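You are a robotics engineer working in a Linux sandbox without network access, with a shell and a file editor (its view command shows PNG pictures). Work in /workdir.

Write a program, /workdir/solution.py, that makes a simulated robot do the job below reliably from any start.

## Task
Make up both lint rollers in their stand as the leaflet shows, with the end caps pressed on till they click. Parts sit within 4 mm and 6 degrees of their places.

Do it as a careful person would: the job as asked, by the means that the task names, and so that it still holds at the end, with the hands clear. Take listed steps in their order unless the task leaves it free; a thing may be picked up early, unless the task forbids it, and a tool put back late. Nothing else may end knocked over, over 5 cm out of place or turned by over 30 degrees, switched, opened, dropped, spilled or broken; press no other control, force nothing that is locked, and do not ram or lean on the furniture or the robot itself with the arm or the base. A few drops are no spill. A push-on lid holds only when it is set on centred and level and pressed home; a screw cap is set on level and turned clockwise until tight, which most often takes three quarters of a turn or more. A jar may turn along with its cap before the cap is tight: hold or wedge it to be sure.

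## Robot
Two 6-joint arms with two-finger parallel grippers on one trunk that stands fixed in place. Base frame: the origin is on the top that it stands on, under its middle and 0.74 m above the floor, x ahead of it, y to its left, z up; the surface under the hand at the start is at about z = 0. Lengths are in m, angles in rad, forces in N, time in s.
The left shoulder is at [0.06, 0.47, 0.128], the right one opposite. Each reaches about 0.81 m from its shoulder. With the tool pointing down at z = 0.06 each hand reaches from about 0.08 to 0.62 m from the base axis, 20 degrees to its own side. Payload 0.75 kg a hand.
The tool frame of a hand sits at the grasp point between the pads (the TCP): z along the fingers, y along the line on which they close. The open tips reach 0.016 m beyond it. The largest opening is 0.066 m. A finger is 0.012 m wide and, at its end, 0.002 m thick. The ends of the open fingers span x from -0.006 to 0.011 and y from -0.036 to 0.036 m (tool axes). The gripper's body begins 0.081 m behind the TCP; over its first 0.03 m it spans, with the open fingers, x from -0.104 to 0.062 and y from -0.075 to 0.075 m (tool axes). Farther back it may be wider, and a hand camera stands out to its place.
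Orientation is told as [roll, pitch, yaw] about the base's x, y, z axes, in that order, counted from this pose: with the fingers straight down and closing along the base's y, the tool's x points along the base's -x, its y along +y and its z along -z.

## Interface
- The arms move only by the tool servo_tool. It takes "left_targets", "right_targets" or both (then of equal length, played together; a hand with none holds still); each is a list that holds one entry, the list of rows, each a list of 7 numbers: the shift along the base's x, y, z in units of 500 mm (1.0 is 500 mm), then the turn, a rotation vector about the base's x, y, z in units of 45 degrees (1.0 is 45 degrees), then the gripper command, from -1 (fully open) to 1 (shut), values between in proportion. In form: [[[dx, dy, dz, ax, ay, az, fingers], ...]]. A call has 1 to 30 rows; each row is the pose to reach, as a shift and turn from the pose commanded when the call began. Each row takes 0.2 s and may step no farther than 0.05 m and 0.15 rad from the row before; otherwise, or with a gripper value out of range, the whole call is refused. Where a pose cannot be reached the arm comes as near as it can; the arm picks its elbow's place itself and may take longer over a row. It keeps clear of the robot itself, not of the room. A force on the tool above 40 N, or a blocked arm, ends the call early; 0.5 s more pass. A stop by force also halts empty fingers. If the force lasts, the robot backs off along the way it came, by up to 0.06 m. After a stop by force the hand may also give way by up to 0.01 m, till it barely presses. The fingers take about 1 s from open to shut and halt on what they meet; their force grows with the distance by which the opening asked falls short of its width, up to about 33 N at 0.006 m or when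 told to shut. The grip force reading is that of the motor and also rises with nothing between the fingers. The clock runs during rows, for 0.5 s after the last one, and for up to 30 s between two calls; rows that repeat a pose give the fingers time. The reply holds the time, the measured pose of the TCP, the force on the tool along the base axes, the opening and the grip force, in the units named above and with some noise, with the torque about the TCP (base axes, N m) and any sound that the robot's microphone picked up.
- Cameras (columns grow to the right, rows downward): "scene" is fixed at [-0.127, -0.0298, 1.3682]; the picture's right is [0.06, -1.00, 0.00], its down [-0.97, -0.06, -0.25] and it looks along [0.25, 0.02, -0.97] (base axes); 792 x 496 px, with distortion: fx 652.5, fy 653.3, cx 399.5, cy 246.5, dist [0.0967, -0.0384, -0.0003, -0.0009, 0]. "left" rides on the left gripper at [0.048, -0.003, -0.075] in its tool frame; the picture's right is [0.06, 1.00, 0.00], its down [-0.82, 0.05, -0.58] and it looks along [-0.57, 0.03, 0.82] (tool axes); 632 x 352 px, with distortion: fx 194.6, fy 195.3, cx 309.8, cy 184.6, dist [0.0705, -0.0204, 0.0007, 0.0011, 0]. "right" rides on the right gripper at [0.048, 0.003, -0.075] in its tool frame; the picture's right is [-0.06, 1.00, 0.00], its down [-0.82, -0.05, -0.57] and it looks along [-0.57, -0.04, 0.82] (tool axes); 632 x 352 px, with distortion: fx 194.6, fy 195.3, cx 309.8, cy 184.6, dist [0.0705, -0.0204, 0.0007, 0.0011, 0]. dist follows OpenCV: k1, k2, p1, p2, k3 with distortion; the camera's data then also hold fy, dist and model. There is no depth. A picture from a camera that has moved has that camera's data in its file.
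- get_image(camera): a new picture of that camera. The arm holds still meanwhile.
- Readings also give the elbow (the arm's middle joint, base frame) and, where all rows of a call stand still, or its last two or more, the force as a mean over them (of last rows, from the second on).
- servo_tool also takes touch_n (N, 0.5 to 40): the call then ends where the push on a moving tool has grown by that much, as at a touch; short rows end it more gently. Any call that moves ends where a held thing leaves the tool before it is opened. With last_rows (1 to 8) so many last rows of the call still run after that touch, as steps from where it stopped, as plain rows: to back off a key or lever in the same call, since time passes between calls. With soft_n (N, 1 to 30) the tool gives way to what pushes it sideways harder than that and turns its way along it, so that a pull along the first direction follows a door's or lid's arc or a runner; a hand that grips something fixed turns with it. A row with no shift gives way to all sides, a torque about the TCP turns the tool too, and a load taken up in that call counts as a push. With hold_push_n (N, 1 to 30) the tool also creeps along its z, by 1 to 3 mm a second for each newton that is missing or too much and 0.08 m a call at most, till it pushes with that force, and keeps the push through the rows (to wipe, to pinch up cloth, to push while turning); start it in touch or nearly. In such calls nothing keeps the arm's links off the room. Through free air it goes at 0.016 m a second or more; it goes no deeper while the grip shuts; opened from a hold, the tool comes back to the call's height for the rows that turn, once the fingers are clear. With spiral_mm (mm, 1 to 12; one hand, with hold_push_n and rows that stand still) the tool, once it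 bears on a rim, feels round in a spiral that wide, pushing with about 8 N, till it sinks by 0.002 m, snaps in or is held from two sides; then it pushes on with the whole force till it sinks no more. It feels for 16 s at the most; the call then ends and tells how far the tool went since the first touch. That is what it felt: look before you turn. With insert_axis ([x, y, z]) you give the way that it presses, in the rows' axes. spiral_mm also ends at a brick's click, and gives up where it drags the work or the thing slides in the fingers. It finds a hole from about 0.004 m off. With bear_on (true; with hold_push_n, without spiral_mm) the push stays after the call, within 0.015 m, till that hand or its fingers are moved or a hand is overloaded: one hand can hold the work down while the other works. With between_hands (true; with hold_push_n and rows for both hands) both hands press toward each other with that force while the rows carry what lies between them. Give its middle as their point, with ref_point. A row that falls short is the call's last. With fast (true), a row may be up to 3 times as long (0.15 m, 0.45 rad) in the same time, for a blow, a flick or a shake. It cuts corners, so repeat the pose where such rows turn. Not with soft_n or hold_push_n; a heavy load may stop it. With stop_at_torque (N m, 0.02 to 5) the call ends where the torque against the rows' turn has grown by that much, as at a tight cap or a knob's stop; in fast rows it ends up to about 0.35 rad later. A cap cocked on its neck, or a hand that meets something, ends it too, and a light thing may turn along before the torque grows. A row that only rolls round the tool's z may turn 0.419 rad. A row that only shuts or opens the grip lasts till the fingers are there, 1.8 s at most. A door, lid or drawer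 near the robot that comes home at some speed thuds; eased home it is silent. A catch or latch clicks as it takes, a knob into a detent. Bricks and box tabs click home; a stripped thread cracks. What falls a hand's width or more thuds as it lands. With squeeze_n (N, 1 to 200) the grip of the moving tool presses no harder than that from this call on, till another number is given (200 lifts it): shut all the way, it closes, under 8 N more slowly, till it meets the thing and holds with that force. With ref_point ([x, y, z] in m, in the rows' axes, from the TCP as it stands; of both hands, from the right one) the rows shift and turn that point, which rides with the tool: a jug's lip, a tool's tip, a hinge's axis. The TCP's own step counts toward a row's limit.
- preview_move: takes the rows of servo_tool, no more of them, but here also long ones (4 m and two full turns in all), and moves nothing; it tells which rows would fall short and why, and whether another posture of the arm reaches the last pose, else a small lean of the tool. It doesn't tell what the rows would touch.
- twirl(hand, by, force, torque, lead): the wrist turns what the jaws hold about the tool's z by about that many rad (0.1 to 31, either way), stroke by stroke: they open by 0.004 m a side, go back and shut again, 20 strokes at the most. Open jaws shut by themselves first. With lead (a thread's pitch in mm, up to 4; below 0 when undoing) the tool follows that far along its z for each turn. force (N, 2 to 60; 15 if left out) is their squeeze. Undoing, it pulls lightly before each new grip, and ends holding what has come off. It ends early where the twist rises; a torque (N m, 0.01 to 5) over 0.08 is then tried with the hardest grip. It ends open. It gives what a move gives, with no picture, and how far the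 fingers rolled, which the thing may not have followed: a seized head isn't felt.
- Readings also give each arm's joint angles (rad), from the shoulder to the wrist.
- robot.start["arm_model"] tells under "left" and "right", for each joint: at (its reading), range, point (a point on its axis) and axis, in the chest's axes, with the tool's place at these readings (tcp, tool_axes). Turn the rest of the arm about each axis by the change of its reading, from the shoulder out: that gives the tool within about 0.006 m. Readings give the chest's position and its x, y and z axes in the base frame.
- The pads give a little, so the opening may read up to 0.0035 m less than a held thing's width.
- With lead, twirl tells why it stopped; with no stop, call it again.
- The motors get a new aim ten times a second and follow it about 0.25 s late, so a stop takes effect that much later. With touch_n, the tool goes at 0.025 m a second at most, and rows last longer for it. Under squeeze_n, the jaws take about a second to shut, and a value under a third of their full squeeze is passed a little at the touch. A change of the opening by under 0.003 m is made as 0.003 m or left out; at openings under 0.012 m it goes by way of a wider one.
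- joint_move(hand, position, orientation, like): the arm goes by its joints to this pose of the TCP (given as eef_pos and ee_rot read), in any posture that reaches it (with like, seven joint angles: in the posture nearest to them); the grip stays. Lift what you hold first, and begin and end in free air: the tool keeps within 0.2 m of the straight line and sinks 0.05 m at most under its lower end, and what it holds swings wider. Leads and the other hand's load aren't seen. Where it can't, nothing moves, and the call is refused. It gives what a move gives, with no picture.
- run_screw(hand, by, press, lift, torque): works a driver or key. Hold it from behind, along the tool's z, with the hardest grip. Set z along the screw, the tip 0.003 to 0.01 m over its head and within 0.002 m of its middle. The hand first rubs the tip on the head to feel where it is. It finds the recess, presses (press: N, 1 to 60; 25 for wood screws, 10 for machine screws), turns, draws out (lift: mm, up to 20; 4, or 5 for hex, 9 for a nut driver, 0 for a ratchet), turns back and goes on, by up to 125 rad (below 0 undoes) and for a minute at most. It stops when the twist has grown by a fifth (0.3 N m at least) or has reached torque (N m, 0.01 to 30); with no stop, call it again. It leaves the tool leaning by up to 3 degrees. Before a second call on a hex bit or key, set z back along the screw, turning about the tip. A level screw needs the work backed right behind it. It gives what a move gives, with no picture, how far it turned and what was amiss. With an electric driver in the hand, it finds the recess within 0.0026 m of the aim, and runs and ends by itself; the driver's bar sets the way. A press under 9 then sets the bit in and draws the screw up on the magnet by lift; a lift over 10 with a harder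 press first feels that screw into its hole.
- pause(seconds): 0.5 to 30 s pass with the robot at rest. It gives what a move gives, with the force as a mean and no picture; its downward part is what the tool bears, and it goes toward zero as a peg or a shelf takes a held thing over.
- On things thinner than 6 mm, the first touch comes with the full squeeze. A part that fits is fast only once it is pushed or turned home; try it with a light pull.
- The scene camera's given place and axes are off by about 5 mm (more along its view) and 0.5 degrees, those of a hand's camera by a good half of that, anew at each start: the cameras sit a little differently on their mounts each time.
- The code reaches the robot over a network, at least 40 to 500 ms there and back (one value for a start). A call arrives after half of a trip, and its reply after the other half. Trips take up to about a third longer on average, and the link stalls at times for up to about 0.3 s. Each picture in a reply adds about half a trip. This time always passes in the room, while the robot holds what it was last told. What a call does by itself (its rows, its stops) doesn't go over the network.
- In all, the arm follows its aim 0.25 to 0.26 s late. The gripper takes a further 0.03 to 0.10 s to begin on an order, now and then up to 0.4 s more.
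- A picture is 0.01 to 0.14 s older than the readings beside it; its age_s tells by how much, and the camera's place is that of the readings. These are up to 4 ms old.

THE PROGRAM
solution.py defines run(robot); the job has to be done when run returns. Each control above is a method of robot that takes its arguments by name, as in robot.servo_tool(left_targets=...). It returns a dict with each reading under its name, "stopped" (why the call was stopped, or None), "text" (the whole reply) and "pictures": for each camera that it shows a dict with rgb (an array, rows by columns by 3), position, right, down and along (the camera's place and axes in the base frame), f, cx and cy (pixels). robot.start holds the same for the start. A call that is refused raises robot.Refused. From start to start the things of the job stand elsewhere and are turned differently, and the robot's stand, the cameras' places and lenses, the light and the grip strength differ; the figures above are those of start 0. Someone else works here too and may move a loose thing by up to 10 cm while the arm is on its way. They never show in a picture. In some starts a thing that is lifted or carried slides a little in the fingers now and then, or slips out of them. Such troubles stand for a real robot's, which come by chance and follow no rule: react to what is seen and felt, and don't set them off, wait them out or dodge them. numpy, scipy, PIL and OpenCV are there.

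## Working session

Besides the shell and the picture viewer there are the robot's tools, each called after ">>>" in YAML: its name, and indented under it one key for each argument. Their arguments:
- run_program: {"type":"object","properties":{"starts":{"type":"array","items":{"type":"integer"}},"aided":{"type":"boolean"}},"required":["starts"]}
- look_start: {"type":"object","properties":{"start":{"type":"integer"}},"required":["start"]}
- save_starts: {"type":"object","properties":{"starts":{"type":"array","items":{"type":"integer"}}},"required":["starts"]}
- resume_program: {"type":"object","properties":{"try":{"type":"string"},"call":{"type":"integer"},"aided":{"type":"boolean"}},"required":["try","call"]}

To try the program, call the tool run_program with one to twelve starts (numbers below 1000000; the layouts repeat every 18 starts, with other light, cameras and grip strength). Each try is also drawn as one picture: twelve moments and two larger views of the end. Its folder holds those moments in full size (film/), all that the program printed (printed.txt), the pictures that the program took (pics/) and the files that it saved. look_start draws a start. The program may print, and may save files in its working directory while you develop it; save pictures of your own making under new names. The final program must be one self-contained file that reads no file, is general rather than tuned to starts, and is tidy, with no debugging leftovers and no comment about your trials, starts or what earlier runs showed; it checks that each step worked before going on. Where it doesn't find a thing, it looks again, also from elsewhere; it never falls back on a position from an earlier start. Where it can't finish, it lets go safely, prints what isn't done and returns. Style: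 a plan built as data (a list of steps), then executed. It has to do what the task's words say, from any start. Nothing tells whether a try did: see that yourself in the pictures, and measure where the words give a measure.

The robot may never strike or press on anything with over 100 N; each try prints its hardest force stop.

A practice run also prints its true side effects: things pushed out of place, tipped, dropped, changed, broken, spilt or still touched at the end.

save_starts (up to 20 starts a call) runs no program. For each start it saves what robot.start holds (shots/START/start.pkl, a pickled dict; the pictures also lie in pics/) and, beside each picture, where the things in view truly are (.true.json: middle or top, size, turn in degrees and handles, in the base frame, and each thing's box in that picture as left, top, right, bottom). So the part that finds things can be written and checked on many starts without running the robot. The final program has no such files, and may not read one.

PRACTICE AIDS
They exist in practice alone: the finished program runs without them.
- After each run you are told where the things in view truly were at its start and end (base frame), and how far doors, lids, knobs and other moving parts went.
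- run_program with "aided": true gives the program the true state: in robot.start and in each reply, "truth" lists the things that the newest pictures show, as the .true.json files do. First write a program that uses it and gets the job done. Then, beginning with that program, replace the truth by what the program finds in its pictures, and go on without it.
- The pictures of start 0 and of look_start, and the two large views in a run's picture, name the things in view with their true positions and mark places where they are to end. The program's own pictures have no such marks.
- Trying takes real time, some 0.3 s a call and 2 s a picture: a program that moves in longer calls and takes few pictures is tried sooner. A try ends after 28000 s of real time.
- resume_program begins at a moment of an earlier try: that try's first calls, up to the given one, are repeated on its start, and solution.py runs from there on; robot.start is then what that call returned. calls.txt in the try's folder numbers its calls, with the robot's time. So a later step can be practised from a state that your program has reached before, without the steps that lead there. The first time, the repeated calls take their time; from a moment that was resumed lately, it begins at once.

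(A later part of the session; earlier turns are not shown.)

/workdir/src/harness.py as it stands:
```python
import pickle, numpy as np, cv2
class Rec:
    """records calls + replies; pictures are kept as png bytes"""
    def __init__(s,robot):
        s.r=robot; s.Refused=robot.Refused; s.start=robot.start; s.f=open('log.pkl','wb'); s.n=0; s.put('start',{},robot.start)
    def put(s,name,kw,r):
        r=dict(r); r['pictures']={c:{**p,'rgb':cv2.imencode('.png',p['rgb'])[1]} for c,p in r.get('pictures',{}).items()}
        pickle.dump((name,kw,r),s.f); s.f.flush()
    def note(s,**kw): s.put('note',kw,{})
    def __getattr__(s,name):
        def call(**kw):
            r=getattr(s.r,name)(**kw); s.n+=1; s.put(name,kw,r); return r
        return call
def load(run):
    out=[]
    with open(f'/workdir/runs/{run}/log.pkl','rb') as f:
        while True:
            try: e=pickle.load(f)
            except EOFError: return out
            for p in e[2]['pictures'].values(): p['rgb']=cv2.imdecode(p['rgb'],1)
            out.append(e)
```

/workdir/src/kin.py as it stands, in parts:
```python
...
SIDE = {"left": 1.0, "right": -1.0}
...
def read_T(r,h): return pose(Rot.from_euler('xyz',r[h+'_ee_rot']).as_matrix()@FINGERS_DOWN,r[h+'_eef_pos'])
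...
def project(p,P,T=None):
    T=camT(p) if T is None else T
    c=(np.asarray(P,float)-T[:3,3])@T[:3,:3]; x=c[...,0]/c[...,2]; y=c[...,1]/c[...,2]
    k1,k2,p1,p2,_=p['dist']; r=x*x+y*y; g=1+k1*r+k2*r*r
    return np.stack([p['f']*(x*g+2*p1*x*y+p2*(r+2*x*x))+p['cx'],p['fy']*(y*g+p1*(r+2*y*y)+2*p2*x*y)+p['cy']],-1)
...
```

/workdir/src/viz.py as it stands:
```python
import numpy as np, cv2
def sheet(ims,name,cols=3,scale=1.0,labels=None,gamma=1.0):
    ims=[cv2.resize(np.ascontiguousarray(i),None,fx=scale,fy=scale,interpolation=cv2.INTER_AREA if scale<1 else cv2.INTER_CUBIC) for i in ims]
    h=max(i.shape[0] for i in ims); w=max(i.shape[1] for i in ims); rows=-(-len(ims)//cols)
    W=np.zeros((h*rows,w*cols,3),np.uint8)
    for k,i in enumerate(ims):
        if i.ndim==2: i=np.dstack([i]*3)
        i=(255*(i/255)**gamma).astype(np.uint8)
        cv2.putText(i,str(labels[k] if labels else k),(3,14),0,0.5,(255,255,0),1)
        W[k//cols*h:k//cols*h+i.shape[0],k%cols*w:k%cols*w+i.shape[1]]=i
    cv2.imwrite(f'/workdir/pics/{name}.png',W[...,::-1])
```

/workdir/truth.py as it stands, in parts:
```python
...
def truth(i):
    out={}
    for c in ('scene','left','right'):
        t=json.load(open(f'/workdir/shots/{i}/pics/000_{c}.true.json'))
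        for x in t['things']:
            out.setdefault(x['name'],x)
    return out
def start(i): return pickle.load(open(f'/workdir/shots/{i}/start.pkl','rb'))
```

View /workdir/pics/a.png

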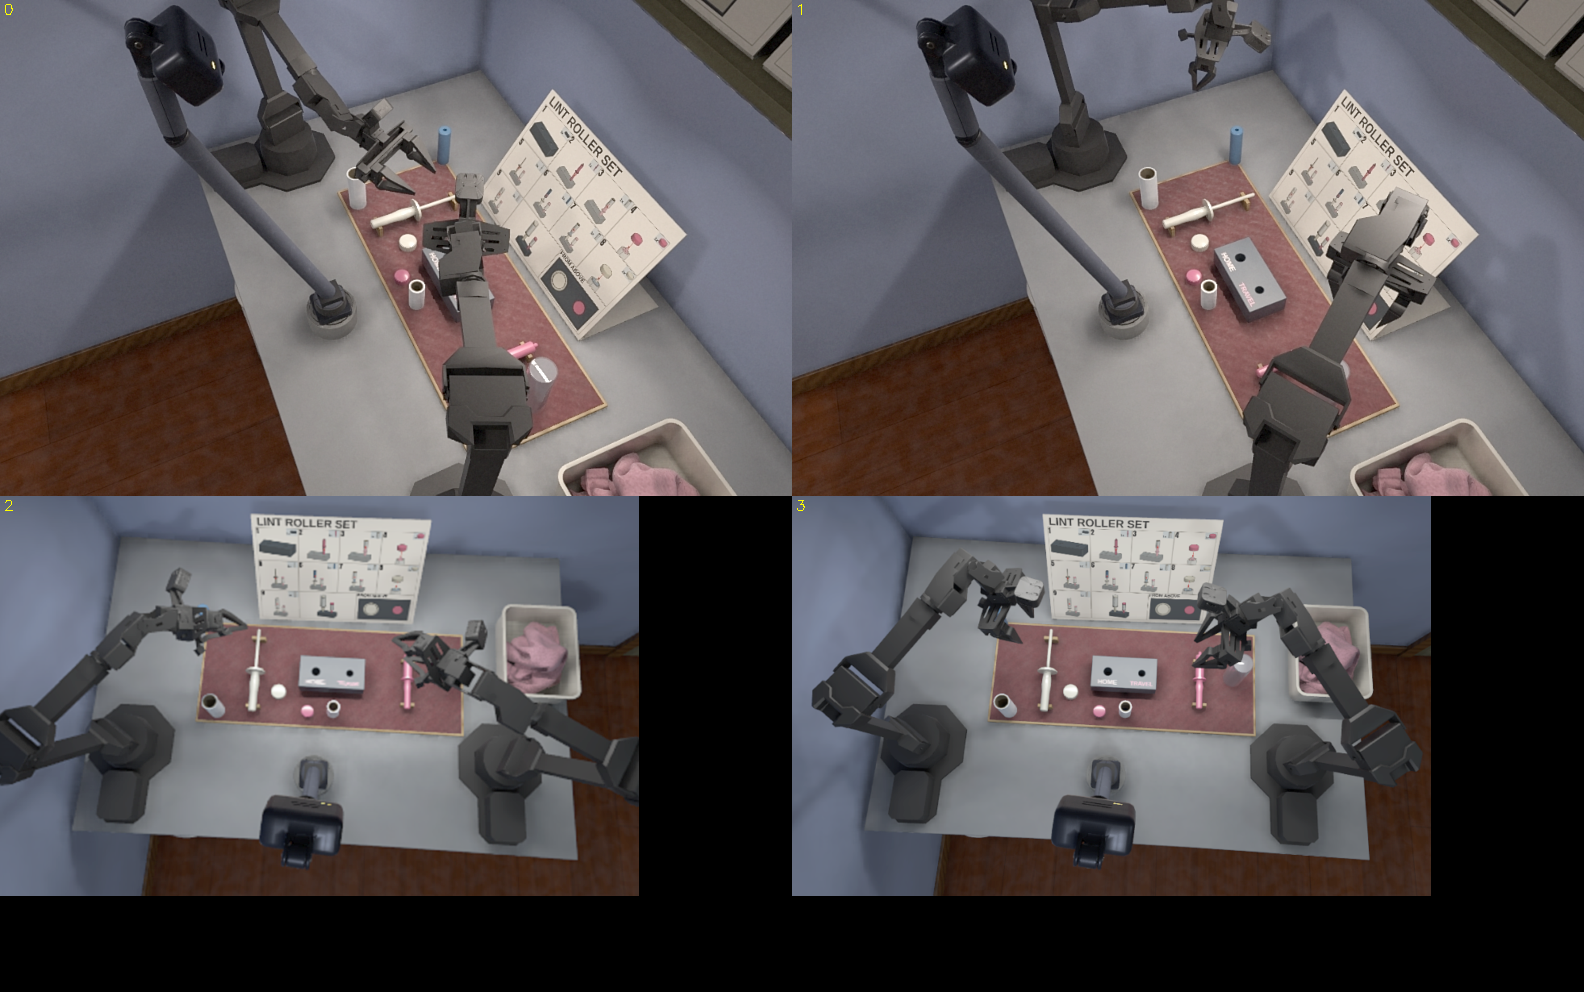

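```bash
cd /workdir
python3 -c "
import sys; sys.path.insert(0,'src')
from harness import *; from viz import *; from kin import *; from truth import *
ims=[]
for i in (0,1,2,3,4,5):
  s=start(i)
  for h in SIDE:
    p=s['pictures'][h]; T=read_T(s,h)
    im=cv2.resize(p['rgb'],None,fx=3,fy=3,interpolation=cv2.INTER_CUBIC)
    for P in [(x,y,z) for x,z in ((.006,.016),(-.006,.016),(0,0)) for y in (-.033,.033)]:
        u=(project(p,T[:3,:3]@P+T[:3,3])+.5)*3
        cv2.circle(im,tuple(u.astype(int)),2,(0,255,0),-1)
    ims.append(im[330:630,600:1260])
sheet(ims,'a',3,gamma=.55)
"
```

```text
(no output)
```

View /workdir/pics/a.png

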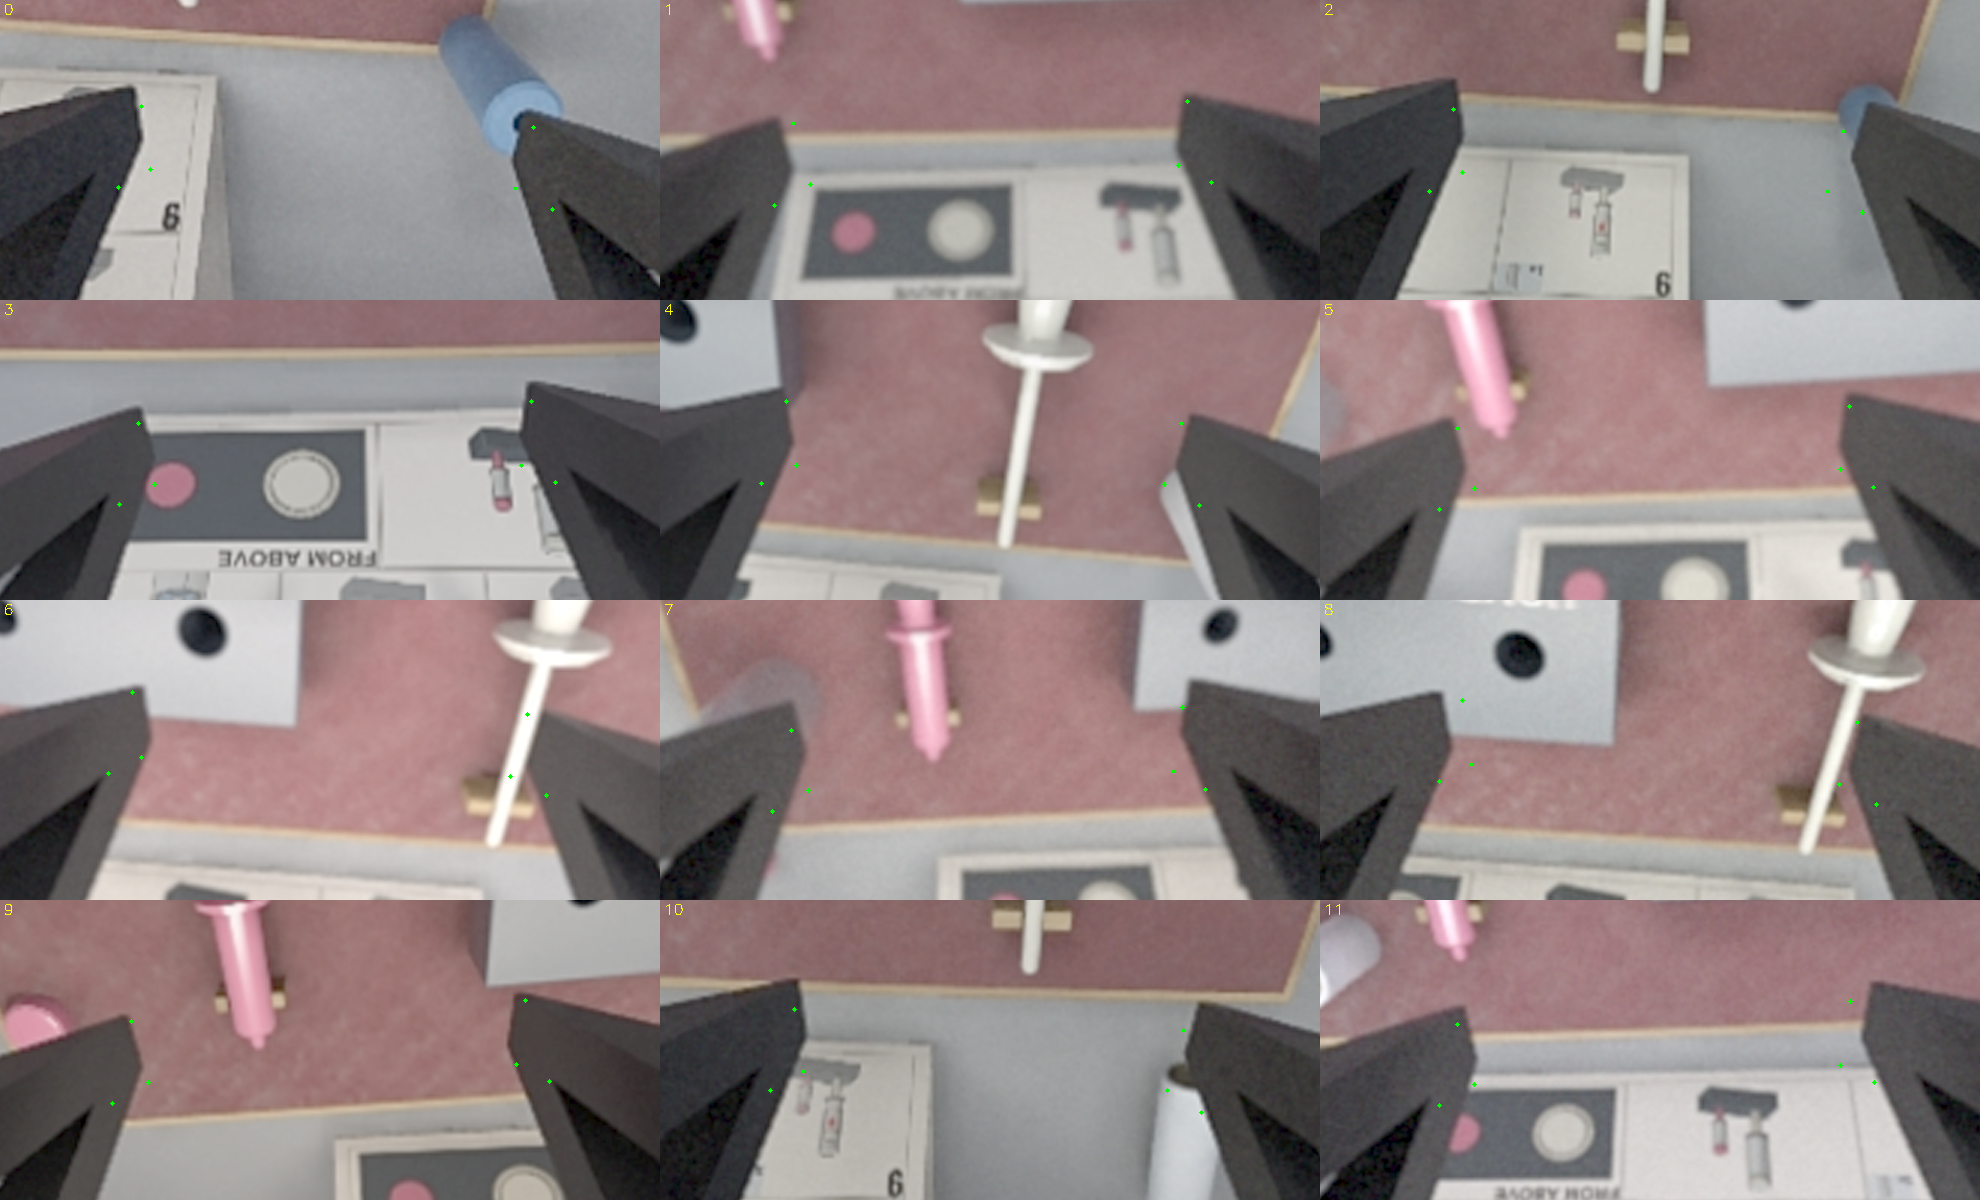

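```bash
cd /workdir; python3 -c "
import sys; sys.path.insert(0,'src')
from harness import *; from viz import *; from kin import *; from truth import *
# rectified views from the scene cameras, 4 px / mm grid of 10 mm
def rect(p,c,ux,uy,w,h,s=4):
    a,b=np.meshgrid((np.arange(w*s)+.5)/s-w/2,(np.arange(h*s)+.5)/s-h/2)
    P=np.array(c)+(a[...,None]*np.array(ux)+b[...,None]*np.array(uy))/1000
    uv=project(p,P).astype(np.float32); im=cv2.remap(p['rgb'],uv[...,0],uv[...,1],cv2.INTER_CUBIC)
    im[(h*s//2)%(10*s)::10*s,(w*s//2)%(10*s)::10*s]=(0,255,0); cv2.circle(im,(w*s//2,h*s//2),3,(0,255,0)); return im
ims=[]
for i in (0,14,8):
    p=start(i)['pictures']['scene']; t=truth(i); c=np.array(t['roller stand']['centre'])
    ims+=[np.vstack([rect(p,c+Z*.023,-Y,-X,240,100),rect(p,t['white roller handle']['centre'],X,-Y,240,60),rect(p,t['pink roller handle']['centre'],X,-Y,240,50)])]
L=load('004_start0')
P=[r['pictures'][k['camera']] for n,k,r in L if n=='get_image' and k['camera']!='scene']
ims.append(np.hstack([cv2.resize(P[i]['rgb'][0:280,240:345],None,fx=3,fy=3,interpolation=cv2.INTER_CUBIC) for i in (2,4,5)]))
sheet(ims,'a',2,gamma=.8)
"
```

```text
(no output)
```

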